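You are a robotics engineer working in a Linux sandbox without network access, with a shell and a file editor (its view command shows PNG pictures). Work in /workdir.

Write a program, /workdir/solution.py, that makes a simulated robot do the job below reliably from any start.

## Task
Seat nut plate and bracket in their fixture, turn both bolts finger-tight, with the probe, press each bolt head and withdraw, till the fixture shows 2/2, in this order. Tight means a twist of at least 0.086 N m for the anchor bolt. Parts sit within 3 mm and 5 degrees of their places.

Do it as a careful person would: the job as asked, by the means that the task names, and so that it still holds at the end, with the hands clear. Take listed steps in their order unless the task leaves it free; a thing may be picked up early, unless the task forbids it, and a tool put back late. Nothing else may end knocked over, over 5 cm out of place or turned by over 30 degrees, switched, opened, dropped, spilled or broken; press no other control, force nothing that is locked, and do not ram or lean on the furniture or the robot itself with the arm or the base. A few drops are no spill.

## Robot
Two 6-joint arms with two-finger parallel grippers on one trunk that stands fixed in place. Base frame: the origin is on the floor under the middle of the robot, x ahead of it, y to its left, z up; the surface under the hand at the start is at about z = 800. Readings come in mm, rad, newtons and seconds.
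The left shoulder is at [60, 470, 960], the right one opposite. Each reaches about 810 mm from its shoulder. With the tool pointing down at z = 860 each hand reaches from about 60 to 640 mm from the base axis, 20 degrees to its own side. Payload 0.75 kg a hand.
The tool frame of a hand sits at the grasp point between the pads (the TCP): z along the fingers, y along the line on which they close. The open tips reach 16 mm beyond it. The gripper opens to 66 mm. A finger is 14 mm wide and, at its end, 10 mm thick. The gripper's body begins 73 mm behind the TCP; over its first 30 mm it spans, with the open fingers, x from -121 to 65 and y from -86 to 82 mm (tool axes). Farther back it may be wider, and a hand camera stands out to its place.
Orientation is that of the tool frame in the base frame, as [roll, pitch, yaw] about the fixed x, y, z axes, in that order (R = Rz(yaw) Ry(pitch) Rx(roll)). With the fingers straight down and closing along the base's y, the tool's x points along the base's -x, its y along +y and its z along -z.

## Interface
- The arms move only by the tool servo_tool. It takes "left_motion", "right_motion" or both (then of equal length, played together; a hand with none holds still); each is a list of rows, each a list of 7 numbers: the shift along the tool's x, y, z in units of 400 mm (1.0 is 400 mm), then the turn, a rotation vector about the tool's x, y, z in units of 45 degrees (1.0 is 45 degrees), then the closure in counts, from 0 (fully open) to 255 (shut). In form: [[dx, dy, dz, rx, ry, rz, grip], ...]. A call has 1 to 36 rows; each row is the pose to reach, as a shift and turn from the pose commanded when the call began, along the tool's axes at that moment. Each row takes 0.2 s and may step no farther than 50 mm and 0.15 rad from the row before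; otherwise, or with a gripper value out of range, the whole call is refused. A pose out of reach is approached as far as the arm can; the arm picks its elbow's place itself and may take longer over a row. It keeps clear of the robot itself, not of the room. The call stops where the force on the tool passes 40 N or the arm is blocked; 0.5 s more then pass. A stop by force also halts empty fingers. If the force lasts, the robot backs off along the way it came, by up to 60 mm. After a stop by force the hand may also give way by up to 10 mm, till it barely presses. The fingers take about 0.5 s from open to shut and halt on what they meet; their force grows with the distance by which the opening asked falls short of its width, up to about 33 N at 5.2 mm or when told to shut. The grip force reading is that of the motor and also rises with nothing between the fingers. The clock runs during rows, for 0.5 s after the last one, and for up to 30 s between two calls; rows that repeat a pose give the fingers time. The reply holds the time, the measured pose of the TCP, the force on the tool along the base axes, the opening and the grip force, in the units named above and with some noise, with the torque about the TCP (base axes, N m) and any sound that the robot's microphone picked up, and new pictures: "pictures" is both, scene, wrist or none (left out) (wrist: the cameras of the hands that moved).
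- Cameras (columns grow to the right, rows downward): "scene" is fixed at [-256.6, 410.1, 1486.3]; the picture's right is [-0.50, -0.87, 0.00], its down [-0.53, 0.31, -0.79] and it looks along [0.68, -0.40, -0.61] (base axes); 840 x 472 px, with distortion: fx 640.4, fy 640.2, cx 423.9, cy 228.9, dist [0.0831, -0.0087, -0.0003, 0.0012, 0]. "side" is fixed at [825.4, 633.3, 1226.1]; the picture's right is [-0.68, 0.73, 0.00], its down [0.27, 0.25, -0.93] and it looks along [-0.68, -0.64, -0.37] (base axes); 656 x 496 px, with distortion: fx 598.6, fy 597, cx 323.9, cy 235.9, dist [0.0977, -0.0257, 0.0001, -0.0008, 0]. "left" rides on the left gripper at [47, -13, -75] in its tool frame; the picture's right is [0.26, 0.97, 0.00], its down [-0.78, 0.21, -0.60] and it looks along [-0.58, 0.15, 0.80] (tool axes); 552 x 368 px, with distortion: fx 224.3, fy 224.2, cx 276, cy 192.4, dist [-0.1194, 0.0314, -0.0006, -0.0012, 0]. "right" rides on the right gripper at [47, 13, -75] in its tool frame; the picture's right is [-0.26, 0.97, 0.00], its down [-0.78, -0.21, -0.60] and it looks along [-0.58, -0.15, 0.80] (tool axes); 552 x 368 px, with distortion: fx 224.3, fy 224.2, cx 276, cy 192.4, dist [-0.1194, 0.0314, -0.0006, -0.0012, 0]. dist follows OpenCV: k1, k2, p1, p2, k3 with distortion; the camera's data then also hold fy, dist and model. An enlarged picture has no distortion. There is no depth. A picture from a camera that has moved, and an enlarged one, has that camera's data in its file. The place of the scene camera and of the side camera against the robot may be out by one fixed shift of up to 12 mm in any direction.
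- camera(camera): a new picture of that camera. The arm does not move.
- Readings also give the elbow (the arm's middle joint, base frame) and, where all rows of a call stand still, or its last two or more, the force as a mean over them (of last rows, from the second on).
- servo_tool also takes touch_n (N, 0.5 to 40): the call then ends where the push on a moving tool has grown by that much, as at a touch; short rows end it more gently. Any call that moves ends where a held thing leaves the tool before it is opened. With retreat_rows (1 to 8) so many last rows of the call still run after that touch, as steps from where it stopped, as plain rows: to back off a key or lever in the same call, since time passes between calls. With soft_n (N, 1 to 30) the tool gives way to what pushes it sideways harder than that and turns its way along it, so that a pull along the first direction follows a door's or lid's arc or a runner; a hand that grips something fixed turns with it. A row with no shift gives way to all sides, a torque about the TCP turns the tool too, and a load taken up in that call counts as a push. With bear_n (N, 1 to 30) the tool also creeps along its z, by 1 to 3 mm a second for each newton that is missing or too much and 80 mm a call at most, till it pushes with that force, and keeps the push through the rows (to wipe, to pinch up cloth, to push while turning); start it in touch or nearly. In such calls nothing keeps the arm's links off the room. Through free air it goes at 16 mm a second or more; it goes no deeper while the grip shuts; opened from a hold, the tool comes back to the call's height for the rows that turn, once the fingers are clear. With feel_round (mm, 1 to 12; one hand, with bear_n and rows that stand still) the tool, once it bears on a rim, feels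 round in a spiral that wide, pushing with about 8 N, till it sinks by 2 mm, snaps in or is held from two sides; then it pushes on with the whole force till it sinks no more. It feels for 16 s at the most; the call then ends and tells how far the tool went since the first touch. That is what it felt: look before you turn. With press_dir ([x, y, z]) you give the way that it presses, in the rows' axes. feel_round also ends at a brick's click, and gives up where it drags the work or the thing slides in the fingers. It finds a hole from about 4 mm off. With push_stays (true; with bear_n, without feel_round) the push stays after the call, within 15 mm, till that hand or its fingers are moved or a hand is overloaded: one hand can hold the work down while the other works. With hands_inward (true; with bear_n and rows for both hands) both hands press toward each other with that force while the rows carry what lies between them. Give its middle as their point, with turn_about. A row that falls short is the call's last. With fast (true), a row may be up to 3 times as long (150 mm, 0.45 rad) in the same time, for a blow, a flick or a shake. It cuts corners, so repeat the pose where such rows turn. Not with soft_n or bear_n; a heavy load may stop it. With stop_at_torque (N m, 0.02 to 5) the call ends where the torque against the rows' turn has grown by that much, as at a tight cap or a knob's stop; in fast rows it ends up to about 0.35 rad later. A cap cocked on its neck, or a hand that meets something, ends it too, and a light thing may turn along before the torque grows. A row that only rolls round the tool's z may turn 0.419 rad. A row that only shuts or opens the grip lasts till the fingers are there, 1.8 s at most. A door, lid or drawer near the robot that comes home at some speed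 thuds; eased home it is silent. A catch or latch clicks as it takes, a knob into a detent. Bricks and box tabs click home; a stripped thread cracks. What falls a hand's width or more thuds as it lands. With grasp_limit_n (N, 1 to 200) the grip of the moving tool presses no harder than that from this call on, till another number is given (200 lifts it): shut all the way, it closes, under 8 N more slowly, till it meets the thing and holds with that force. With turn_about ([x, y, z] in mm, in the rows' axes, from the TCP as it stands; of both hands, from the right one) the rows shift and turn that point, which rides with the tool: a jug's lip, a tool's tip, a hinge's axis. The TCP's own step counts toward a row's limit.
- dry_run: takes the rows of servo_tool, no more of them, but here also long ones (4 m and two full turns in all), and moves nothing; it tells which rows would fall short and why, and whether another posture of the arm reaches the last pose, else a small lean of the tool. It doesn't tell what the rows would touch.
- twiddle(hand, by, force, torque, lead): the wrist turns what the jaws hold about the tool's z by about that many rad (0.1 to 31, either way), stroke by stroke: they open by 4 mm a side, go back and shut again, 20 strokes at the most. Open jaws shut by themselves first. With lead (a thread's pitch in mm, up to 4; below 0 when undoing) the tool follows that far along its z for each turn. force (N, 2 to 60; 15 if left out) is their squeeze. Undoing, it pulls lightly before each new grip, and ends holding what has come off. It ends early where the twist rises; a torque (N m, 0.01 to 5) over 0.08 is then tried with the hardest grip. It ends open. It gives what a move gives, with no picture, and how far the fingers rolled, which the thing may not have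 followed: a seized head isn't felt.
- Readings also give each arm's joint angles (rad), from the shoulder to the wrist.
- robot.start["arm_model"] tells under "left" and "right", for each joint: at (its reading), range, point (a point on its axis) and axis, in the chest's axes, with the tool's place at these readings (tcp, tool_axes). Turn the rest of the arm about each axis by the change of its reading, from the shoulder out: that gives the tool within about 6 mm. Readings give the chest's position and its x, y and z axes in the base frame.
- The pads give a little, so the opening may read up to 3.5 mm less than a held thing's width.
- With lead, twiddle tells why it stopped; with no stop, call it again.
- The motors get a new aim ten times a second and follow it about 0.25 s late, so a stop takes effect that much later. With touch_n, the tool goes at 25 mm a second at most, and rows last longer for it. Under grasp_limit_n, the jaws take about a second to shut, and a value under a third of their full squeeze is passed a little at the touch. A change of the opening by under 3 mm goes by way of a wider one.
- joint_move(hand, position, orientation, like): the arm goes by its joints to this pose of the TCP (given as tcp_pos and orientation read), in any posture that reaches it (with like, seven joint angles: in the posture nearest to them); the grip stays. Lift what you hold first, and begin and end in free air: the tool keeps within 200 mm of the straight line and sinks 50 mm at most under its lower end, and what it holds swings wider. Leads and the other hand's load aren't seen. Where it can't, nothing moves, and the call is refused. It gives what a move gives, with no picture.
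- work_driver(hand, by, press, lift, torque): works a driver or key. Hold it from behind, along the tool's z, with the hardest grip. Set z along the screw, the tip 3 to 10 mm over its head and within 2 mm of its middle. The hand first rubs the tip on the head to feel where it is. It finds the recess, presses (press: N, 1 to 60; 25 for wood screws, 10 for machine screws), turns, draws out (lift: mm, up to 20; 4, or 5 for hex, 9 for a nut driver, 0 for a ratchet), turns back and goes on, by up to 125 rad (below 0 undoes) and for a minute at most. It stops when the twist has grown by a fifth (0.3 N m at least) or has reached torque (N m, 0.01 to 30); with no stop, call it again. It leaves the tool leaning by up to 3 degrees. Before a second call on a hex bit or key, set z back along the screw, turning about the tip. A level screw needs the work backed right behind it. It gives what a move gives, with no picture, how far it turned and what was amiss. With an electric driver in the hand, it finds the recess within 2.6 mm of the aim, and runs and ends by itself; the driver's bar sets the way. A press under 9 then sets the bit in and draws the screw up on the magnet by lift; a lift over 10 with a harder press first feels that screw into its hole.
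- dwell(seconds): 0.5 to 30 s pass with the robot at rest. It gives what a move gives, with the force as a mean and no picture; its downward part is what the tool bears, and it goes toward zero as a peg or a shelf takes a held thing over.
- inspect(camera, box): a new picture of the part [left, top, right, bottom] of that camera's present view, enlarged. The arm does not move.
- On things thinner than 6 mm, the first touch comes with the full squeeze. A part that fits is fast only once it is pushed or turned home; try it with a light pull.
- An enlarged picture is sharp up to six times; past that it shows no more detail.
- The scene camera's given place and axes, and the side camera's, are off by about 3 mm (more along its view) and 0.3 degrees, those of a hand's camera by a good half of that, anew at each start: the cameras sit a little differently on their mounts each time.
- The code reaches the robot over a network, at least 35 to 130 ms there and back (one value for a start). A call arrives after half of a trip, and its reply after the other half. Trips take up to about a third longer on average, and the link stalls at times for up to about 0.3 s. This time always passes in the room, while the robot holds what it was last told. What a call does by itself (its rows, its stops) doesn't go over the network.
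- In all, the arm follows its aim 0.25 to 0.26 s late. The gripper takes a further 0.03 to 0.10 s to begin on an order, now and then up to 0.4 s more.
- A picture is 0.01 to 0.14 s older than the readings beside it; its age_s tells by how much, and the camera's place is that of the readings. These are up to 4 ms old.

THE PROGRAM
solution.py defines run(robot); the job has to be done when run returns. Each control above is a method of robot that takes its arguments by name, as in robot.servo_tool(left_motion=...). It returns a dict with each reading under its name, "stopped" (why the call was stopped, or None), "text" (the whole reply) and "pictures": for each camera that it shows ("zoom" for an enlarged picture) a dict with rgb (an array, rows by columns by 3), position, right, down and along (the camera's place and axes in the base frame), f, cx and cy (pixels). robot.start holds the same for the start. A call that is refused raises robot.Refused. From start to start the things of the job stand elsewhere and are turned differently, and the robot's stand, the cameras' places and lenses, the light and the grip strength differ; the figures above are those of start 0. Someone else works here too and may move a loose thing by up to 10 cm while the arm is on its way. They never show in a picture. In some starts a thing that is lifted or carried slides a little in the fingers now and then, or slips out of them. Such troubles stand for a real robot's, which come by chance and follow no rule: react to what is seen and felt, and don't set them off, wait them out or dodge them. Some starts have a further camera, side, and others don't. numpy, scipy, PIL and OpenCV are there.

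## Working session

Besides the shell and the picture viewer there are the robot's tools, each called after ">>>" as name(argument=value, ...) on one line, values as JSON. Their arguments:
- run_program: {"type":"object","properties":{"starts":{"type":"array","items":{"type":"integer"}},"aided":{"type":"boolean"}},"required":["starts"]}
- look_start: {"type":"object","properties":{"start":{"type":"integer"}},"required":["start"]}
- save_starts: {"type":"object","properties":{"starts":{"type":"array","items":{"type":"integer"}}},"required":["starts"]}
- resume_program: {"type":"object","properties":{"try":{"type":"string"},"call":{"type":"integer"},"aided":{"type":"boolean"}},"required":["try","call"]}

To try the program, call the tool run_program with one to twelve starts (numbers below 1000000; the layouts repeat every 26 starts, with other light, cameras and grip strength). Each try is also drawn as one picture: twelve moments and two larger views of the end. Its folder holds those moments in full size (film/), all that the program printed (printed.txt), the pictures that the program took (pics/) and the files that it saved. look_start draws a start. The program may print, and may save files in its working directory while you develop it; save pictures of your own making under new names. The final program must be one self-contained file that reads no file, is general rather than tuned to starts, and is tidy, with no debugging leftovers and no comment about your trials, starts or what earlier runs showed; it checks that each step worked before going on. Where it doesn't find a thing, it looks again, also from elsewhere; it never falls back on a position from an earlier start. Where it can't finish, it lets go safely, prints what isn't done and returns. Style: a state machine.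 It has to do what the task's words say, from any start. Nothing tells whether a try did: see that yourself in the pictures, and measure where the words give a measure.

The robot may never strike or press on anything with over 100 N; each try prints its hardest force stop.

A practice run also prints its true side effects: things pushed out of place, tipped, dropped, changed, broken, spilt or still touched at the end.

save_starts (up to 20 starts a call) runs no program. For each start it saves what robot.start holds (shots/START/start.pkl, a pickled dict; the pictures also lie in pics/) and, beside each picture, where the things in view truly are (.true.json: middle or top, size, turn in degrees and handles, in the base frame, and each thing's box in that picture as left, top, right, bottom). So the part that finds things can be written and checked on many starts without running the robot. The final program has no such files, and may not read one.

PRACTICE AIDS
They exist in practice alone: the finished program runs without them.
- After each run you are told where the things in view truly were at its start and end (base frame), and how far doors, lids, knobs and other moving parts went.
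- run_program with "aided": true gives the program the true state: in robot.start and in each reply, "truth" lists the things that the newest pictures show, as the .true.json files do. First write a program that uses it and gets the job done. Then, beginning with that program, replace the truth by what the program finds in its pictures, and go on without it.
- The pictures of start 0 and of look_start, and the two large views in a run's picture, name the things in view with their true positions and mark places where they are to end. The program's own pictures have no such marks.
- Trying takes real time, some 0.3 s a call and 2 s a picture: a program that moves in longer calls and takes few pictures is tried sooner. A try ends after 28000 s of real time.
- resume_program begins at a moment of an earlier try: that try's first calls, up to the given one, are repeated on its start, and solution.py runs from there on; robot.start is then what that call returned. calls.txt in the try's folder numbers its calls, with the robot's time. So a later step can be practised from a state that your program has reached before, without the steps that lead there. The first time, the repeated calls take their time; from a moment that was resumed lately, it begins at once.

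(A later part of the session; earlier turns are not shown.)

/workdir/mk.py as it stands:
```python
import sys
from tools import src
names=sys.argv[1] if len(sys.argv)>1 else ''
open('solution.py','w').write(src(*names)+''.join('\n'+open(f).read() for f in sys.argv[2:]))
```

```bash
cd /workdir; cat src/k_*.py; cat prog.py test8.py
```

```text
# ---------------------------------------------------------------- looking for things

def slanted(heading):
    """A line of sight that runs down at a slant, toward a heading."""
    return np.array([0.6 * np.cos(heading), 0.6 * np.sin(heading), -0.8])


def wobbles(shape, turns):
    return np.array([shift(shape.middle) @ rotation @ shift(-shape.middle) for rotation in turns])


def turn_grid(*degrees):
    return [turn(np.array(vector) * DEG) for vector in itertools.product(*degrees)]


def orange_spots(view):
    hsv = cv2.cvtColor(cv2.GaussianBlur(view.rgb, (0, 0), 1), cv2.COLOR_RGB2HSV)
    _, _, stats, middles = cv2.connectedComponentsWithStats(cv2.inRange(hsv, (4, 140, 90), (17, 255, 255)))
    return [middles[k + 1] for k in np.argsort(-stats[1:, 4])[:5] if stats[k + 1, 4] > 40]


def probes_behind(view, pixel):
    """The poses of a probe that stands, leans or lies on the bench with its cap at this pixel."""
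    caps = LYING[PROBE][:, :3] @ (0, 0, PROBE_CAP, 1)
    return [shift(view.on_level(pixel, TABLE + cap[2]) - cap) @ pose for cap, pose in zip(caps, LYING[PROBE])]


def lying_poses(shape, tilts):
    """Poses at rest on z = 0, for pairs of a tilt and the headings that go with it, in degrees."""
    return np.array([resting(shape, 0, 0, heading * DEG, tilt * DEG, 0) for tilt, headings in tilts for heading in headings])


LYING = {PLATE: lying_poses(PLATE, [(0, range(0, 180, 5)), (90, range(0, 180, 5))]),
         BRACKET: lying_poses(BRACKET, [(0, range(0, 360, 3))]),
         BLOCK: lying_poses(BLOCK, [(0, range(0, 180, 5))]),
         HOLDER: lying_poses(HOLDER, [(0, range(0, 360, 6))]),
         BOLT: lying_poses(BOLT, [(0, (0, 20, 40)), (180, (0, 20, 40)), (35, range(0, 360, 30)),
                                  (68, range(0, 360, 15)), (112, range(0, 360, 15))]),
         PROBE: lying_poses(PROBE, [(0, (0,))] + [(tilt, range(0, 360, 6)) for tilt in (12, 24, 34, 42, 49, 57, 66, 77, 88.5)])}
WOBBLES = {PLATE: wobbles(PLATE, turn_grid(range(-10, 11, 5), range(-24, 25, 12), range(-8, 9, 4))),
           BRACKET: wobbles(BRACKET, turn_grid(range(-10, 11, 5), range(-24, 25, 8), range(-6, 7, 3))),
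           BLOCK: wobbles(BLOCK, turn_grid((0,), (0,), range(-8, 9, 4))),
           HOLDER: wobbles(HOLDER, turn_grid((0,), (0,), range(-8, 9, 4))),
           PROBE: wobbles(PROBE, turn_grid(range(-12, 13, 3), range(-12, 13, 3), (0,))),
           BOLT: wobbles(BOLT, [turn(Z * heading) @ turn(Y * tilt) @ turn(Z * (spin - heading)) for tilt in np.linspace(0, np.pi, 11)
                                for heading in np.linspace(0, 2 * np.pi, int(20 * np.sin(tilt)) + 1, endpoint=False)
                                for spin in np.arange(3) * 20 * DEG])}
LOOSE = spread((8, 8, 12), 7)


class Scout:
    """Carries the hands' cameras about and finds the things on the bench."""
    SIGHT = unit(np.array([-0.15, 0.0, 1.0]))       # the middle of what a hand's camera sees past the fingers

    def __init__(self, robot):
        self.robot, self.belief = robot, Belief()
        self.bench = Bench(self.belief)
        self.arms = [Arm(robot, side, self.belief) for side in ('left', 'right')]
        self.cameras = {arm: Camera(robot, arm.side, self.belief, arm) for arm in self.arms}
        self.fixed_cameras = [Camera(robot, name, self.belief) for name in ('scene', 'side') if name in robot.start['pictures']]
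        self.planner, self.overview = Planner(self.bench, self.arms), []

    @staticmethod
    def rest_pose(arm):
        return shift(arm.linkage.shoulder + (230, 0, 130)) @ DOWN

    def at_rest(self, arm):
        return length(arm.pose[:3, 3] - self.rest_pose(arm)[:3, 3]) < 40

    def park(self, arm):
        if not self.at_rest(arm):
            arm.follow(self.planner.route(arm, self.rest_pose(arm)), 40)

    def travel(self, arm, target):
        for other in self.arms:
            if other is not arm:
                self.park(other)
        arm.follow(self.planner.route(arm, target), 14 if arm.held else 40)

    def rise(self, arm, height=0.0):
        """Lifts a hand straight up, at least this far, till it and what it holds are clear of everything."""
        obstacles, start = self.bench.obstacles(), arm.pose
        while height < 240 and self.planner.room(arm, arm.linkage.solve(shift(0, 0, height) @ start, spare=5),
                                                 arm.gap, obstacles, arm.held) < 6:
            height += 6
        if height:
            arm.glide(arm.linkage.tool(arm.linkage.solve(shift(0, 0, height) @ start, spare=5)), pace=5)

    def go_see(self, point, distance, arms=None, along=-Z, turned=0.0, thing=None):
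        """Brings a hand's camera to where it sees a point: if it can, along that direction and turned so about it."""
        aims = np.array([turn(Z * heading) @ turn(Y * tilt) @ turn(Z * (roll - heading)) @ DOWN
                         for tilt in np.array([0, 15, 30, 45]) * DEG for heading in np.arange(12 if tilt else 1) * 30 * DEG
                         for roll in np.arange(8) * 45 * DEG])
        sights = aims[:, :3, :3] @ self.SIGHT
        wishes = 12 * (1 - sights @ along) + 1.5 * (1 + aims[:, :2, 0] @ (np.cos(turned), np.sin(turned)))
        options = []
        for arm, stretch in itertools.product(arms or self.arms, (1, 1.25, 1.6)):
            poses = shift(point) @ aims @ shift(-self.cameras[arm].local[:3, 3] - stretch * distance * self.SIGHT)
            costs = self.planner.strain(arm, poses, upright=0) + wishes + 5 * (stretch - 1) + 1.0 * self.at_rest(arm)
            options += [(cost, arm, pose) for cost, pose in zip(costs, poses) if cost < np.inf]
        obstacles = self.bench.obstacles()
        solids = [(other.shape, inverse(other.pose)) for other in self.bench.things
                  if other.found and other.rider is None and other is not thing]
        for _, arm, pose in sorted(options, key=lambda option: option[0]):
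            eye = carry(pose, self.cameras[arm].local[:3, 3])
            target = (point + 12 * unit(eye - point))[None]
            if any(shape.hides(carry(back, eye), carry(back, target), 4)[0] for shape, back in solids):
                continue
            if self.bench.clearance(*self.bench.arm_cloud(arm, arm.linkage.solve(pose), arm.gap, arm.held), obstacles) >= 12:
                self.travel(arm, pose)
                return arm
        raise Setback('no hand can get a view of the place')

    def look(self, arm, *things, border=12):
        """One picture around some things, and whether each was found in it."""
        view = self.cameras[arm].shoot(np.vstack([carry(thing.pose, thing.shape.corners) for thing in things]), border)
        return [self.bench.track(thing, view) for thing in things]

    def picture(self, camera, points=None, border=10, seen=None):
        view = camera.shoot(points, border)
        if view is None:
            raise Setback(f'the {camera.name} camera does not see the place')
        view.blockers = self.bench.blockers(view, seen)
        return view

    def find_fixture(self):
        """Looks along the bench till the fixture shows, and then sets both arms' errors by it."""
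        fixture = self.bench.fixture
        for turns, x, y in itertools.product((np.arange(-2, 3), np.arange(120)), (400, 500, 320), (0, 220, -220)):
            arm = self.go_see(np.array([x, y, TABLE]), 400)
            self.cameras[arm].calibrate()
            places = np.array([(x + dx, y + dy, TABLE) for dx in (-80, 0, 80) for dy in range(-200, 201, 100)])
            view = self.picture(self.cameras[arm], places, 70)
            top = view.from_above(places, 170, 0.8)
            fits = [fit for place in places for fit in
                    top.search(FIXTURE, [shift(place) @ turn(Z * k * 3 * DEG) for k in turns], 55, level=True)[:1]]
            for fit in sorted(fits, key=lambda fit: -fit.support * min(fit.seen + 0.3, 1))[:2]:
                say('   fixture candidate', fit.pose[:3, 3], fit.support, fit.seen)
                self.bench.set_down(fixture, fit.pose, (25, 25, 0.3), (0.1, 0.1, 4))
                if self.take_bearings(arm):
                    return
                fixture.local = None
        raise Setback('the fixture is nowhere to be seen')

    def take_bearings(self, arm):
        """Learns an arm's errors from views of the fixture; tells whether it showed."""
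        fixture, shown = self.bench.fixture, 0
        for along, turned in ((-Z, 0), (slanted(0.5), 0.9), (slanted(-0.5), -0.9), (slanted(0), 0)):
            self.go_see(fixture.pose[:3, 3], 320, [arm], along, turned, fixture)
            self.cameras[arm].calibrate()
            view = self.picture(self.cameras[arm], carry(fixture.pose, FIXTURE.corners), 15 if shown else 60)
            shown += self.bench.track(fixture, view, least=0.55)
            if shown == 3:
                break
        return shown > 0

    def survey_patch(self, centre, half, along=-Z):
        """A picture of a patch of the bench, with the patch's tiles."""
        fixture = self.bench.fixture.pose
        counts = np.ceil(np.array(half) / 50)
        tiles = carry(fixture, [(centre[0] + x, centre[1] + y, 0) for x, y in itertools.product(
            *((np.arange(n) - (n - 1) / 2) * 2 * h / n for n, h in zip(counts, half)))])
        middle = tiles.mean(axis=0)
        arm = self.go_see(middle, 130 + 3 * half[1], along=along, turned=np.sign(middle[1]) * np.pi / 2 * (half[0] > half[1]))
        return self.picture(self.cameras[arm], tiles, 65), tiles

    def survey_strip(self, offset=0, along=-Z):
        return [self.survey_patch((20, y), (150, 90), along) for y in range(offset + 380, -420, -180)]

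    def scan(self, thing, view, tiles):
        """Rough poses at which a picture may show a thing."""
        shape = thing.shape
        fingers = view.blockers[-1:] if view.source.rider else []
        known = [(other.shape, other.pose, 0.6) for other in self.bench.things if other.found and other is not thing]
        view.blockers = known + fingers
        if shape is PROBE:
            rough = [fit for pixel in orange_spots(view) for fit in view.search(PROBE, probes_behind(view, pixel), 5)[:3]]
        else:
            top = view.from_above(tiles, 50 + shape.radius, 1.2 / shape.grain)
            for other, pose, _ in view.blockers:
                top.pass_over(other, pose, whole=other not in (FIXTURE, LOADED_FIXTURE, BRACKET))
            rough = [fit for tile in tiles for fit in top.search(shape, shift(tile) @ LYING[shape], 55, level=True)[:2]]
        rough = [fit for fit in rough if self.bench.holds(carry(fit.pose, shape.middle)) and fit.seen > 0.2]
        return [view.refine(shape, fit.pose, fit.pose, spread((3, 3, 5), 3), 2.4 * shape.grain)
                for fit in sorted(rough, key=lambda fit: -fit.support)[:6]]

    def surveys(self, thing):
        """Sets of pictures in which to seek a thing: those at hand, its last place, then the whole strip from new sides."""
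        if thing.last_seen is None:
            yield self.overview
        for half, along in ((70, -Z), (140, -Z), (110, slanted(1.2)), (110, slanted(-1.2))) if thing.last_seen is not None else ():
            x, y, _ = carry(inverse(self.bench.fixture.pose), thing.last_seen)
            yield [self.survey_patch((np.clip(x, half - 130, 170 - half), y + side * half / 2), (half, 70), along)
                   for side in ((0,) if half == 70 else (1, -1))]
        for offset, along in ((90, -Z), (45, slanted(1.4)), (135, slanted(-1.4))):
            yield self.survey_strip(offset, along)

    def locate(self, thing):
        """Makes sure of where a thing lies; if it is not where it was, it is sought."""
        if thing.rider is not None or thing.examined or thing.found and self.examine(thing):
            return
        if thing.found:
            self.bench.lose(thing)
        refuted = []
        for patches in self.surveys(thing):
            if thing.shape is PROBE:
                cameras = self.fixed_cameras + [self.cameras[arm] for arm in self.arms]
                patches = patches + [(self.picture(camera), None) for camera in cameras]
            fits = sorted((fit for patch in patches for fit in self.scan(thing, *patch)), key=lambda fit: -fit.merit)
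            say('   SCAN', thing.name, [(carry(f.pose, thing.shape.middle).round(), round(f.support, 2), round(f.seen, 2)) for f in fits[:5]])
            tried = 0
            for fit in fits:
                middle = carry(fit.pose, thing.shape.middle)
                if tried < 2 and fit.merit > 0.36 and sum(length((middle - spot)[:2]) < 20 for spot in refuted) < 1 + (not tried):
                    self.bench.set_down(thing, fit.pose, 5, 5)
                    if self.examine(thing):
                        return
                    refuted.append(middle)
                    thing.local, tried = None, tried + 1
            if thing.last_seen is None and refuted:
                thing.last_seen = refuted[0]
        raise Setback(f'the {thing.name} is nowhere to be seen')

    def close_up(self, thing, along):
        """A close picture of a thing, and the poses that fit it best."""
        shape, fixture = thing.shape, self.bench.fixture
        arm = self.go_see(thing.middle, 140 + 1.7 * shape.radius, along=along, thing=thing)
        if length(thing.middle - fixture.middle) < 120:
            self.look(arm, fixture)
        view = self.picture(self.cameras[arm], carry(thing.pose, shape.corners), 22, thing)
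        rough = view.search(shape, thing.pose @ WOBBLES[shape], 22)[:10]
        fits = [view.refine(shape, fit.pose, fit.pose, LOOSE, 2.4 * shape.grain) for fit in rough]
        return view, sorted(fits, key=lambda fit: -fit.merit)[:4]

    def examine(self, thing):
        """Pins a roughly known thing down from two sides; tells whether it is really there."""
        shape, looks, best = thing.shape, [], Fit(None)
        across = wrapped(heading_of(thing.pose) + (np.pi / 2 if shape in STANCES else 0), np.pi)
        across = 0.0 if shape in STANCES and tilt_of(thing.pose) < 20 * DEG else across
        for along in (-Z, slanted(across), slanted(across + 1.3), slanted(across - 1.3)):
            looks.append(self.close_up(thing, along))
            for pair in looks[:-1]:
                for (view, fits), (other, _) in itertools.permutations((pair, looks[-1])):
                    if unit(view.eye - thing.middle) @ unit(other.eye - thing.middle) < np.cos(12 * DEG):
                        best = max([best] + [view.agree(other, shape, fit, LOOSE) for fit in fits], key=lambda fit: fit.merit)
            single = max((fit for _, fits in looks for fit in fits), key=lambda fit: fit.merit, default=Fit(None))
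            EXAMINED(self, thing, looks, single, best)
            if best.merit > 0.6 - 0.025 * len(looks):
                self.bench.settle_at(thing, best.pose)
                self.bench.track(thing, looks[-1][0])
                return True
            if len(looks) > 1 and single.merit < 0.48:
                break
            if single.merit > 0.48:
                thing.local = single.pose
        return False
import pickle,time,traceback
LOG=open('log.txt','w')
def say(*a,**k): print(*a,file=LOG,flush=True,**k)
np.set_printoptions(linewidth=200,suppress=True,precision=2)
def tw(t): return np.r_[t[:3],t[3:]/DEG].round(2)
class Spy:
    def __init__(s,r): s.r=r; s.start=r.start; s.Refused=r.Refused; s.n=0; s.truth=r.start.get('truth')
    def __getattr__(s,k):
        def f(**kw):
            s.n+=1; r=getattr(s.r,k)(**kw); s.truth=r.get('truth',s.truth)
            extra=[x for x in r['text'].split('\n') if not x.startswith(('left_','right_','chest','t:','taken','stops so far')) and 'joints allow' not in x and 'of its own' not in x]
            if extra: say('   ',s.n,k,'TEXT',extra)
            return r
        return f
SPY=None
def draw(view,items,text):
    im=view.rgb[:,:,::-1].copy()
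    for n,(shape,pose) in enumerate(items):
        for p in view.outline(shape,pose)[1]: cv2.circle(im,tuple(np.round(p*16).astype(int).tolist()),10,[(0,0,255),(0,200,0)][n],-1,cv2.LINE_AA,4)
    cv2.putText(im,text,(5,22),0,.7,(0,0,0),4); cv2.putText(im,text,(5,22),0,.7,(0,255,255),1)
    return im
_locate=View.locate; NAMES={FIXTURE:'fix',LOADED_FIXTURE:'fixL',PLATE:'plate',BRACKET:'bracket',BOLT:'bolt',PROBE:'probe',HOLDER:'holder',BLOCK:'block'}
def locate(v,shape,expected,doubt):
    f=_locate(v,shape,expected,doubt); n=NAMES.get(shape,'?')
    if QUIET: return f
    say('   ',SPY.n,'fit',n,'sup %.2f seen %.2f'%(f.support,f.seen),tw(twist_between(expected,f.pose)),'sd',tw(np.sqrt(np.diag(doubt))))
    cv2.imwrite('f%03d_%s.jpg'%(SPY.n,n),draw(v,[(shape,f.pose)],'%d %s %.2f'%(SPY.n,n,f.support)))
    return f
View.locate=locate
_settle=Arm.settle
def settle(a,target,point=(0,0,10),**k):
    n=SPY.n; m0=a.miss(target,point); r=_settle(a,target,point,**k); say('   ',SPY.n,'settle',SPY.n-n,tw(m0),'->',tw(a.miss(target,point)),'z %.1f'%a.pose[2,3],'F',a.force); return r
Arm.settle=settle
_gap=Arm.set_gap
def set_gap(a,gap,**k): _gap(a,gap,**k); say('   ',SPY.n,'gap asked %.1f got %.1f'%(gap,a.gap))
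Arm.set_gap=set_gap
def from_truth(H,truth):
    b=H.bench; bolts=iter(b.bolts); rng=np.random.default_rng(0)
    for x in truth:
        t={'bracket fixture':b.fixture,'nut plate':b.plate,'anchor bracket':b.bracket,'probe':b.probe,'bolt block':b.block}.get(x['name']) or (next(bolts) if x['name']=='anchor bolt' else None)
        if t: b.set_down(t,shift(*x['centre'][:2],800)@turn(Z*(x['yaw']+90)*DEG),(2,2,.3),(.2,.2,20 if t.shape is BOLT else 1))
    b.set_down(b.holder,b.fixture.pose@shift(57.5,-190,0),1,.3)
def run(robot):
    global SPY
    SPY=Spy(robot)
    try: test(SPY)
    except Exception: say(traceback.format_exc()); print('EXC')
_play=Arm.play
def play(a,path,*p,**k):
    q0=a.joints.copy()
    try: _play(a,path,*p,**k)
    finally:
        if VERBOSE: say('     ',SPY.n,'play',len(path),'go',tw(twist_between(a.linkage.tool(q0),a.linkage.tool(path[-1])))[:3].round(1),'left',tw(twist_between(a.pose,a.linkage.tool(path[-1]))).round(1),'dq',((path[-1]-q0)*1000).round().astype(int),'e',((path[-1]-a.joints)*1000).round().astype(int),'F',a.force.round().astype(int))
Arm.play=play
VERBOSE=True

def EXAMINED(H,thing,looks,single,best):
    say('   ',SPY.n,'EXAM',thing.name,len(looks),'here',[round(f.merit,2) for f in looks[-1][1]],'both %.2f'%best.merit,'' if best.pose is None else '%s tilt %.1f'%(carry(best.pose,thing.shape.middle).round(1),tilt_of(best.pose)/DEG))
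    v,fits=looks[-1]; items=[(thing.shape,f.pose) for f in fits[:1]]+([(thing.shape,best.pose)] if best.pose is not None else [])
    cv2.imwrite('f%03d_exam.jpg'%SPY.n,draw(v,items,'%d %s %.2f %.2f'%(SPY.n,thing.name,fits[0].merit if fits else 0,best.merit)))
_agree=View.agree
def agree(v,*a):
    global QUIET
    QUIET=True
    try: return _agree(v,*a)
    finally: QUIET=False
View.agree=agree; QUIET=False
TN={'bracket':'anchor bracket','nut plate':'nut plate','probe':'probe','fixture':'bracket fixture','block':'bolt block','holder':'-'}
SEEN={}
def TRUTH(thing):
    xs=[x for x in SPY.truth or [] if x['name']==TN.get(thing.name,'anchor bolt')]
    near=thing.middle if thing.found else thing.last_seen
    xs.sort(key=lambda x:length(np.array(x['centre'])-near))
    return (xs[0]['centre'],xs[0]['yaw'],xs[0]['tilt']) if xs else None
_loc=Scout.locate
def s_locate(H,thing):
    if thing.rider is not None or thing.examined: return
    t=time.time(); n=SPY.n; _loc(H,thing); say('LOCATED',thing.name,thing.middle.round(1),'tilt %.1f'%(tilt_of(thing.pose)/DEG),'TRUE',TRUTH(thing),'%d calls %.0fs'%(SPY.n-n,time.time()-t))
Scout.locate=s_locate
_nl=Planner.next_leg
def nl(P,*a):
    t=time.time(); leg=_nl(P,*a); ln=lambda T:np.degrees(np.arccos(np.clip(-T[2,2],-1,1)))
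    say('LEG',leg.thing.name,leg.arm.side,'cost %.1f'%leg.cost,'interim' if leg.interim else '','w',leg.grasp.width,'at',leg.grasp.hold[:3,3].round(),'lean %.0f/%.0f'%(ln(leg.thing.pose@leg.grasp.hold),ln(leg.goal@leg.grasp.hold)),'%.1fs'%(time.time()-t)); return leg
Planner.next_leg=nl
VERBOSE=False
def test(robot):
    H=Scout(robot); b=H.bench; t=time.time()
    H.find_fixture(); say('FIXTURE',b.fixture.pose[:3,3],TRUTH(b.fixture),SPY.n,time.time()-t)
    for a in H.arms:
        if H.belief.doubt([(a,np.eye(6))])[5,5]>.03**2: say('bearings',H.take_bearings(a))
    say('FIXTURE',b.fixture.pose[:3,3],TRUTH(b.fixture),SPY.n,time.time()-t)
    H.overview=H.survey_strip()
    for k,(v,_) in enumerate(H.overview): cv2.imwrite('ov%d.jpg'%k,v.rgb[:,:,::-1])
    for th in (b.probe,b.holder,b.block,b.bracket,b.plate,*b.bolts):
        try: H.locate(th)
        except Setback as e: say('SETBACK',e)
    say('END',SPY.n,time.time()-t)
```

```bash
cd /workdir; cat src/l_*.py src/m_*.py test7.py
```

```text
# ---------------------------------------------------------------- picking up and putting down

class Hands(Scout):
    """Picks things up, carries them, works them into their places and lets them go."""

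    def confirm(self, arm, thing, *marks):
        """Makes sure that a thing is where it is believed to be, or close by."""
        if not self.look(arm, *marks, thing)[-1]:
            self.belief.loosen(thing, spread(4, 8) if thing.rider else spread((5, 5, 0.5), (1, 1, 6)))
            if not self.look(arm, thing, border=25)[0]:
                if thing.rider is None:
                    self.bench.lose(thing)
                raise Setback(f'the {thing.name} is not where it was')

    def check_hold(self, thing, *marks):
        arm = thing.rider
        if arm.gap < 1:
            raise Setback(f'the {thing.name} has left the hand')
        self.belief.loosen(thing, spread((1.2, 0.2, 1.2), (1, 3, 1)))
        self.confirm(arm, thing, *marks)

    def pick(self, leg):
        arm, thing, planned = leg.arm, leg.thing, leg.thing.pose

        def tool(back):
            return unspun(thing.shape, thing.pose, planned) @ leg.grasp.hold @ shift(0, 0, -back)
        arm.set_gap(leg.opening)
        self.travel(arm, tool(60))
        self.belief.loosen(thing, spread((2, 2, 0), (0, 0, 2)))
        self.confirm(arm, thing)
        arm.glide(tool(28))
        self.confirm(arm, thing)
        arm.settle(tool(20), across=1.0, upward=2.5, degrees=1.5)
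        arm.glide(tool(1), pace=5)
        arm.settle(tool(0), across=0.8, upward=0.8)
        self.confirm(arm, thing)
        arm.settle(tool(0), across=0.6, upward=0.8, degrees=1.2)
        local = inverse(arm.pose) @ thing.pose
        arm.set_gap(0)
        if not max(leg.grasp.width - 4, 1) < arm.gap < leg.grasp.width + 1.5:
            arm.set_gap(leg.opening)
            self.bench.set_down(thing, thing.pose, 3, 5)
            raise Setback(f'the fingers missed the {thing.name}')
        self.bench.take_up(thing, arm, local)
        self.rise(arm, 18)
        self.check_hold(thing)

    def lower_in(self, thing, goal, entry, press, marks=()):
        """Brings a held thing down to a goal, through a rim `entry` above it; it is swung round wherever it catches."""
        arm = thing.rider
        planned = goal() @ inverse(thing.local)

        def tool(up):
            return shift(0, 0, up) @ unspun(thing.shape, goal(), planned @ thing.local) @ inverse(thing.local)

        def height():
            return carry(thing.pose, thing.shape.middle)[2] - carry(goal(), thing.shape.middle)[2]

        def sink():
            before = np.inf
            while before - 1.5 > height() > 0.5 - press:
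                before = height()
                arm.glide(tool(max(before - 4.5, -press)), pace=1.5, touching=True)
        self.travel(arm, tool(entry + 22))
        self.check_hold(thing, *marks)
        arm.glide(tool(entry + 10), pace=6)
        self.check_hold(thing, *marks)
        point = thing.local[:3, 3]
        arm.glide(tool(entry + 4), pace=2)
        arm.settle(tool(entry + 3), point, across=0.5 if entry else 1.5, upward=1.8, degrees=(0.9, 0.9, 0.5))
        sink()
        for radius in (3, 4.5, 6, 7.5) if entry else ():
            if height() < 1.5 and (radius > 3 or thing.shape in STANCES):
                break
            arm.circle(point, radius)
            sink()
        self.check_hold(thing, *marks)
        if height() > (2.5 if entry else 5):
            raise Setback(f'the {thing.name} does not go down')

    def release(self, thing, drop=0.0):
        arm, pose = thing.rider, shift(0, 0, -drop) @ thing.pose
        arm.set_gap(arm.gap + (10 if thing.shape is not BRACKET else 6.5))
        self.bench.set_down(thing, pose, 2, 3)
        arm.glide(arm.pose @ shift(0, 0, -45), pace=6)
        self.rise(arm)

    def put_down(self, thing, place=None):
        """Leaves a held thing on the bench: at this place, or else at any free one."""
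        goal = None if place is None else self.planner.end_for(thing, turned_copies(thing.shape, place))
        for tilt in STANCES.get(thing.shape, (0,)):
            if goal is None:
                places, costs = self.planner.out_of_the_way(thing, tilt)
                spun = [unspun(thing.shape, place, thing.pose) for place in places] if tilt else places
                goal = self.planner.end_for(thing, np.array(spun), costs) if len(places) else None
        if goal is None:
            raise Setback(f'there is no place for the {thing.name}')
        self.lower_in(thing, lambda: goal, 0, 2.0)
        self.release(thing)

    def move(self, leg):
        self.pick(leg)
        if leg.interim:
            self.put_down(leg.thing, leg.goal)
            self.locate(leg.thing)

    def fetch(self, thing, base, places, extra=0.0):
        """Gets a thing into a hand, gripped so that it can go to one of some places on a base; gives that place."""
        for _ in range(8):
            if thing.rider is not None:
                goal = self.planner.end_for(thing, base.pose @ places, extra)
                if goal is not None:
                    return inverse(base.pose) @ goal
            for arm in self.arms:
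                if arm.held is not None:
                    self.put_down(arm.held)
            for other in self.bench.loose:
                self.locate(other)
            self.move(self.planner.next_leg(thing, base.pose @ places, extra))
        raise Setback(f'the {thing.name} could not be gripped as it has to be')

    def recover(self):
        """After a setback: notes what has left a hand, and takes the hands clear of the work."""
        for arm in self.arms:
            arm.set_gap(0 if arm.held else max(arm.gap + 4, 10))
            if arm.held and arm.gap < 1:
                self.bench.lose(arm.held)
            arm.forget_aim()
            if not self.at_rest(arm):
                arm.glide(shift(0, 0, 20) @ arm.pose if arm.held else arm.pose @ shift(0, 0, -25), pace=5, touching=True)
                arm.forget_aim()
                self.rise(arm)


# ---------------------------------------------------------------- the job

class Job(Hands):
    """The state machine. Each state is a method that does and checks one step, and gives the next state."""
    TRIES = 7
    TIGHT = 0.2         # N m

    def __init__(self, robot):
        super().__init__(robot)
        self.holes, self.bolt, self.tight_bolts = [HOLE_Y, -HOLE_Y], None, []

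    def seat_plate(self):
        bench = self.bench
        plate, fixture = bench.plate, bench.fixture
        places = turned_copies(PLATE, shift(NEST_X, 0, DECK))
        while not self.sits_at(plate, places):
            place = self.fetch(plate, fixture, places)
            self.lower_in(plate, lambda: fixture.pose @ place, 6.8, 2.5, [fixture])
            self.release(plate)
        bench.loose.remove(plate)
        return self.seat_bracket

    def sits_at(self, thing, places):
        if thing.rider is not None:
            return False
        self.locate(thing)
        corners = carry(inverse(self.bench.fixture.pose) @ thing.pose, thing.shape.corners)
        misses = [np.linalg.norm(corners - carry(place, thing.shape.corners), axis=1).max() for place in places]
        say('SITS', thing.name, min(misses))
        return min(misses) < 3

    def seat_bracket(self):
        bench = self.bench
        bracket, fixture, seat = bench.bracket, bench.fixture, shift(BRACKET_X, 0, REST)
        drops = np.arange(7, 13.1, 1.0)
        while not self.sits_at(bracket, [seat]):
            place = self.fetch(bracket, fixture, np.array([shift(0, 0, drop) @ seat for drop in drops]), ((drops - 7) / 5) ** 2)
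            drop = place[2, 3] - REST
            self.lower_in(bracket, lambda: fixture.pose @ place, PIN_HEIGHT - drop, 0, [fixture])
            self.release(bracket, drop)
        bench.loose.remove(bracket)
        fixture.shape = LOADED_FIXTURE
        return self.start_bolt

    def start_bolt(self):
        bench = self.bench
        fixture, y = bench.fixture, self.holes[0]
        bolt = self.bolt = max([b for b in bench.bolts if b in bench.loose], key=lambda b: (b.rider is not None, b.found and b.middle[1] * y))
        places = turned_copies(BOLT, shift(NEST_X, y, BOLT_STARTED))
        while not self.sits_at(bolt, places):
            place = self.fetch(bolt, fixture, places)
            self.lower_in(bolt, lambda: fixture.pose @ place, REST + SHEET - BOLT_STARTED, 2.0, [fixture, bench.bracket])
            self.release(bolt)
        bench.loose.remove(bolt)
        return self.tighten_bolt

    def tighten_bolt(self):
        bench, bolt = self.bench, self.bolt
        cost, arm, attitude, ends = self.planner.turning(bolt)
        if cost > self.planner.turning(bolt, [bench.probe])[0] + 3:
            self.move(self.planner.aside(bench.probe))
            return self.tighten_bolt
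        say('TURNING', cost, arm.side, ends)
        axis = bolt.pose[:2, 3]

        def tool(up, roll):
            pose = shift(*bolt.pose[:2, 3], bolt.pose[2, 3] + HEAD_GRIP + up) @ attitude @ shift(0, 0, -TIPS)
            return pose @ turn(Z * (roll - arm.linkage.solve(pose)[5]))
        arm.set_gap(TURNING_GAP)
        self.travel(arm, tool(30, ends[0]))
        self.confirm(arm, bolt, bench.fixture, bench.bracket)
        arm.glide(tool(10, ends[0]), pace=5)
        arm.settle(tool(8, ends[0]), across=1.0, upward=2)
        arm.glide(tool(0.5, ends[0]), pace=3)
        stops = 0
        for stroke in range(45):
            arm.settle(tool(0, arm.joints[5]), across=0.9, upward=0.9, degrees=1.5)
            arm.set_gap(0)
            if not 12 < arm.gap < 17.5:
                raise Setback('the fingers missed the head')
            begin, near_home = arm.joints[5], bolt.pose[2, 3] < TABLE + BOLT_HOME + 2
            try:
                arm.roll(ends[1], 0.2 if near_home else 0.39, stop_at_torque=self.TIGHT)
                stops = 0
            except Stopped as stop:
                stops += 1
                say('STOP', stop)
            turned = arm.joints[5] - begin
            arm.set_gap(TURNING_GAP)
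            if stops:
                arm.forget_aim()
            bolt.local = shift(0, 0, -PITCH * turned / (2 * np.pi)) @ bolt.local @ turn(-Z * turned)
            say('stroke', stroke, turned, bolt.pose[:3, 3], TRUTH(bolt))
            if stops >= 2:
                break
            arm.roll(ends[0])
            if stroke % 3 == 0 or stops:
                self.belief.loosen(bolt, spread((0.3, 0.3, 0.7), (1, 1, 15)))
                self.confirm(arm, bolt, bench.fixture, bench.bracket)
        arm.glide(arm.pose @ shift(0, 0, -40), pace=6)
        self.rise(arm)
        self.tight_bolts.append(bolt)
        self.holes.pop(0)
        return self.start_bolt if self.holes else self.press_heads
VERBOSE=False
from types import SimpleNamespace
TN={'bracket':'anchor bracket','nut plate':'nut plate','probe':'probe'}
def TRUTH(thing,fresh=False):
    if fresh: SPY.camera(camera='scene')
    xs=[x for x in SPY.truth if x['name']==TN.get(thing.name,'anchor bolt')]
    near=thing.middle if thing.found else thing.last_seen
    xs.sort(key=lambda x:length(np.array(x['centre'])-near))
    return {k:xs[0][k] for k in('centre','yaw','tilt')} if xs else None
def t_locate(H,thing):
    if thing.examined or thing.rider: return
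    near=thing.middle if thing.found else thing.last_seen
    a=H.go_see(near,220,thing=thing); H.cameras[a].shoot(); x=TRUTH(thing); say('LOCATE',thing.name,x,near)
    if not thing.found:
        if x['tilt']>3: raise RuntimeError('tilted')
        H.bench.set_down(thing,shift(*x['centre'][:2],x['centre'][2]-thing.shape.middle[2])@turn(Z*(x['yaw']+90)*DEG),(2,2,.5),(.2,.2,3))
        a=H.go_see(thing.middle,220,thing=thing)
    marks=[H.bench.fixture] if length(thing.middle-H.bench.fixture.middle)<130 else []
    r=H.look(a,*marks,thing)
    a=H.go_see(thing.middle,200,along=unit(np.array([.6,0,-.8])),thing=thing); r+=H.look(a,*marks,thing)
    say('   located',r,thing.middle,tilt_of(thing.pose)/DEG); thing.examined=True
Scout.locate=t_locate
def warm(H,arms=None):
    b=H.bench
    for a in arms or H.arms[::-1]:
        H.travel(a,shift(0,0,-110)@H.rest_pose(a)@shift(-90,0,0)); say('calib',H.cameras[a].calibrate(),H.cameras[a].local[:3,3])
        for k,al in enumerate(((0,0,-1),(.6,0,-.8))):
            H.go_see(b.fixture.pose[:3,3],280,[a],unit(np.array(al,float)),k*.8,b.fixture); H.look(a,b.fixture,border=30)
def screen(H,tag):
    c=H.fixed_cameras[0]; v=c.shoot(carry(H.bench.fixture.pose,[(38.8,50,82),(38.8,-50,60),(-20,50,30),(-20,-50,30)]),25)
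    cv2.imwrite('scr%03d_%s.jpg'%(SPY.n,tag),v.rgb[:,:,::-1])
def press_heads(H):
    b=H.bench; F=b.fixture; probe=b.probe; top=BOLT_HOME+BOLT_TOP
    screen(H,'before')
    H.fetch(probe,F,turned_copies(PROBE,shift(NEST_X,0,top+12)))
    arm=probe.rider
    for bolt in H.tight_bolts:
        rel=inverse(F.pose)@bolt.pose
        place=inverse(F.pose)@H.planner.end_for(probe,F.pose@turned_copies(PROBE,shift(*rel[:2,3],top)))
        def tool(up): return shift(0,0,up)@F.pose@place@inverse(probe.local)
        H.travel(arm,tool(25)); H.check_hold(probe,F,b.bracket,bolt)
        arm.glide(tool(6),pace=4); arm.settle(tool(4),probe.local[:3,3],across=1,upward=1.5)
        for d in (2,5,8,11):
            arm.glide(tool(-d),pace=1.5,touching=True); say('PRESS',d,tw(twist_between(F.pose@place,probe.pose)),arm.force); screen(H,'p%d'%d)
        arm.glide(tool(25),pace=4); screen(H,'up'); H.check_hold(probe,F)
    place=H.fetch(probe,b.holder,turned_copies(PROBE,shift(0,0,60)))
    H.lower_in(probe,lambda:b.holder.pose@shift(0,0,7.8-60)@place,50.5,2,[b.holder]); H.release(probe); screen(H,'end')
    for a in H.arms: H.park(a)
Job.press_heads=press_heads
def test(robot):
    H=Job(robot); b=H.bench; from_truth(H,robot.start['truth'])
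    for t in b.things: t.examined=True
    warm(H)
    state=H.seat_plate; n=0
    while state and n<10:
        say('STATE',state.__name__)
        try: state=state()
        except Setback as e: n+=1; say('SETBACK',e); H.recover()
_nl=Planner.next_leg
def nl(P,*a):
    t=time.time(); leg=_nl(P,*a); say('LEG',leg.thing.name,leg.arm.side,'cost %.1f'%leg.cost,'interim' if leg.interim else '','w',leg.grasp.width,'hold',tw(twist_between(np.eye(4),leg.grasp.hold)),'%.1fs'%(time.time()-t)); return leg
Planner.next_leg=nl
```

```bash
cd /workdir; python - <<'E'
import re
p='src/k_scout.py'; s=open(p).read()
s=s.replace("if other.found and other.rider is None and other is not thing]\n        for _, arm","if other.found and other.rider is None and thing not in (None, other)]\n        for _, arm")
open(p,'w').write(s)
E
python mk.py abcdefghijk prog.py test8.py
```

```text
(no output)
```

>>> run_program(starts=[0,17], aided=true)

```text
start 0: the program ran to its end; ended at 261 s after 64 calls; force stops 0; side effects: none; picture: runs/032_start0/film.png
truly, at the start (base frame, mm): nut plate middle [358.0, 317.0, 807.0], turned -150.0 degrees; anchor bracket middle [468.0, 298.0, 819.0], turned -97.0 degrees; anchor bolt middle [328.0, -121.0, 813.0], turned -2.0 degrees; anchor bolt middle [259.0, 26.0, 811.0], turned 131.0 degrees; probe middle [456.0, 145.0, 890.0], turned -64.0 degrees; bracket fixture middle [358.0, 140.0, 844.0], turned -90.0 degrees; bolt block middle [305.0, -50.0, 811.0], turned -90.0 degrees; right nest clamp middle [605.0, -101.0, 882.0], turned to 0.0 degrees (shut 0.0, open 100.0); shop rag middle [373.0, -292.0, 801.0]; right bench drawer middle [390.0, 100.0, 677.0], slid to 0.0 (shut 0.0, open 330.0); left nest clamp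 middle [605.0, 381.0, 882.0], turned to 0.0 degrees (shut 0.0, open 100.0); seat pan middle [630.0, 140.0, 843.0], turned -90.0 degrees
truly, at the end (base frame, mm): nut plate middle [358.0, 317.0, 807.0], turned -150.0 degrees; anchor bracket middle [468.0, 298.0, 819.0], turned -97.0 degrees; anchor bolt middle [328.0, -121.0, 813.0], turned -2.0 degrees; anchor bolt middle [259.0, 26.0, 811.0], turned 131.0 degrees; probe middle [456.0, 145.0, 890.0], turned -64.0 degrees; bracket fixture middle [358.0, 140.0, 844.0], turned -90.0 degrees; bolt block middle [305.0, -50.0, 811.0], turned -90.0 degrees; shop rag middle [373.0, -292.0, 801.0]; right nest clamp middle [605.0, -101.0, 882.0], turned to 0.0 degrees (shut 0.0, open 100.0); right bench drawer middle [390.0, 100.0, 677.0], slid to 0.0 (shut 0.0, open 330.0); alignment pin middle [545.0, 485.0, 827.0], turned -90.0 degrees; alignment pin middle [545.0, 450.0, 827.0], turned -70.0 degrees; left nest clamp middle [605.0, 381.0, 882.0], turned to 0.0 degrees (shut 0.0, open 100.0); flange bolt middle [580.0, 565.0, 826.0], turned 25.0 degrees; battery pack middle [700.0, -230.0, 826.0], turned -90.0 degrees; battery charger middle [660.0, -340.0, 823.0], turned -90.0 degrees
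truly, parts that move: right nest clamp turns from 0 (shut) to 100 (open) degrees: 0 at the start, 0 to 0 on the way, 0 at the end; right bench drawer slides from 0 (shut) to 330 (open) mm: 0 at the start, 0 to 0 on the way, 0 at the end; left nest clamp turns from 0 (shut) to 100 (open) degrees: 0 at the start, 0 to 0 on the way, 0 at the end; nutrunner trigger slides from 0 (shut) to 6 (open) mm: -0 at the start, -0 to -0 on the way, -0 at the end

start 17: the program ran to its end; ended at 287 s after 66 calls; force stops 0; side effects: none; picture: runs/032_start17/film.png
truly, at the start (base frame, mm): nut plate middle [412.0, 238.0, 807.0], turned 52.0 degrees; anchor bracket middle [537.0, 215.0, 819.0], turned -80.0 degrees; anchor bolt middle [446.0, -197.0, 813.0], turned 21.0 degrees; anchor bolt middle [422.0, 52.0, 813.0], turned 50.0 degrees; probe middle [517.0, -156.0, 876.0], turned 92.0 degrees; bracket fixture middle [458.0, -60.0, 844.0], turned -90.0 degrees; bolt block middle [405.0, -250.0, 811.0], turned -90.0 degrees; alignment pin middle [645.0, 250.0, 827.0], turned -70.0 degrees; right bench drawer middle [490.0, -100.0, 677.0], slid to 0.0 (shut 0.0, open 330.0); left nest clamp middle [705.0, 181.0, 882.0], turned to 0.0 degrees (shut 0.0, open 100.0); alignment pin middle [645.0, 285.0, 827.0], turned -90.0 degrees; right nest clamp middle [705.0, -301.0, 882.0], turned to 0.0 degrees (shut 0.0, open 100.0); shop rag middle [473.0, -492.0, 801.0]; flange bolt middle [645.0, 365.0, 826.0], turned -44.0 degrees
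truly, at the end (base frame, mm): nut plate middle [412.0, 238.0, 807.0], turned 52.0 degrees; anchor bracket middle [537.0, 215.0, 819.0], turned -80.0 degrees; anchor bolt middle [446.0, -197.0, 813.0], turned 21.0 degrees; anchor bolt middle [422.0, 52.0, 813.0], turned 50.0 degrees; probe middle [517.0, -156.0, 876.0], turned 92.0 degrees; bracket fixture middle [458.0, -60.0, 844.0], turned -90.0 degrees; bolt block middle [405.0, -250.0, 811.0], turned -90.0 degrees; right bench drawer middle [490.0, -100.0, 677.0], slid to 0.0 (shut 0.0, open 330.0); right nest clamp middle [705.0, -301.0, 882.0], turned to 0.0 degrees (shut 0.0, open 100.0); shop rag middle [473.0, -492.0, 801.0]; seat pan middle [729.0, -60.0, 843.0], turned -90.0 degrees; battery pack middle [800.0, -430.0, 826.0], turned -90.0 degrees; flange bolt middle [645.0, 455.0, 826.0], turned -90.0 degrees; flange bolt middle [645.0, 410.0, 826.0], turned -67.0 degrees
truly, parts that move: right bench drawer slides from 0 (shut) to 330 (open) mm: 0 at the start, 0 to 0 on the way, 0 at the end; left nest clamp turns from 0 (shut) to 100 (open) degrees: 0 at the start, 0 to 0 on the way, 0 at the end; right nest clamp turns from 0 (shut) to 100 (open) degrees: 0 at the start, 0 to 0 on the way, 0 at the end
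```

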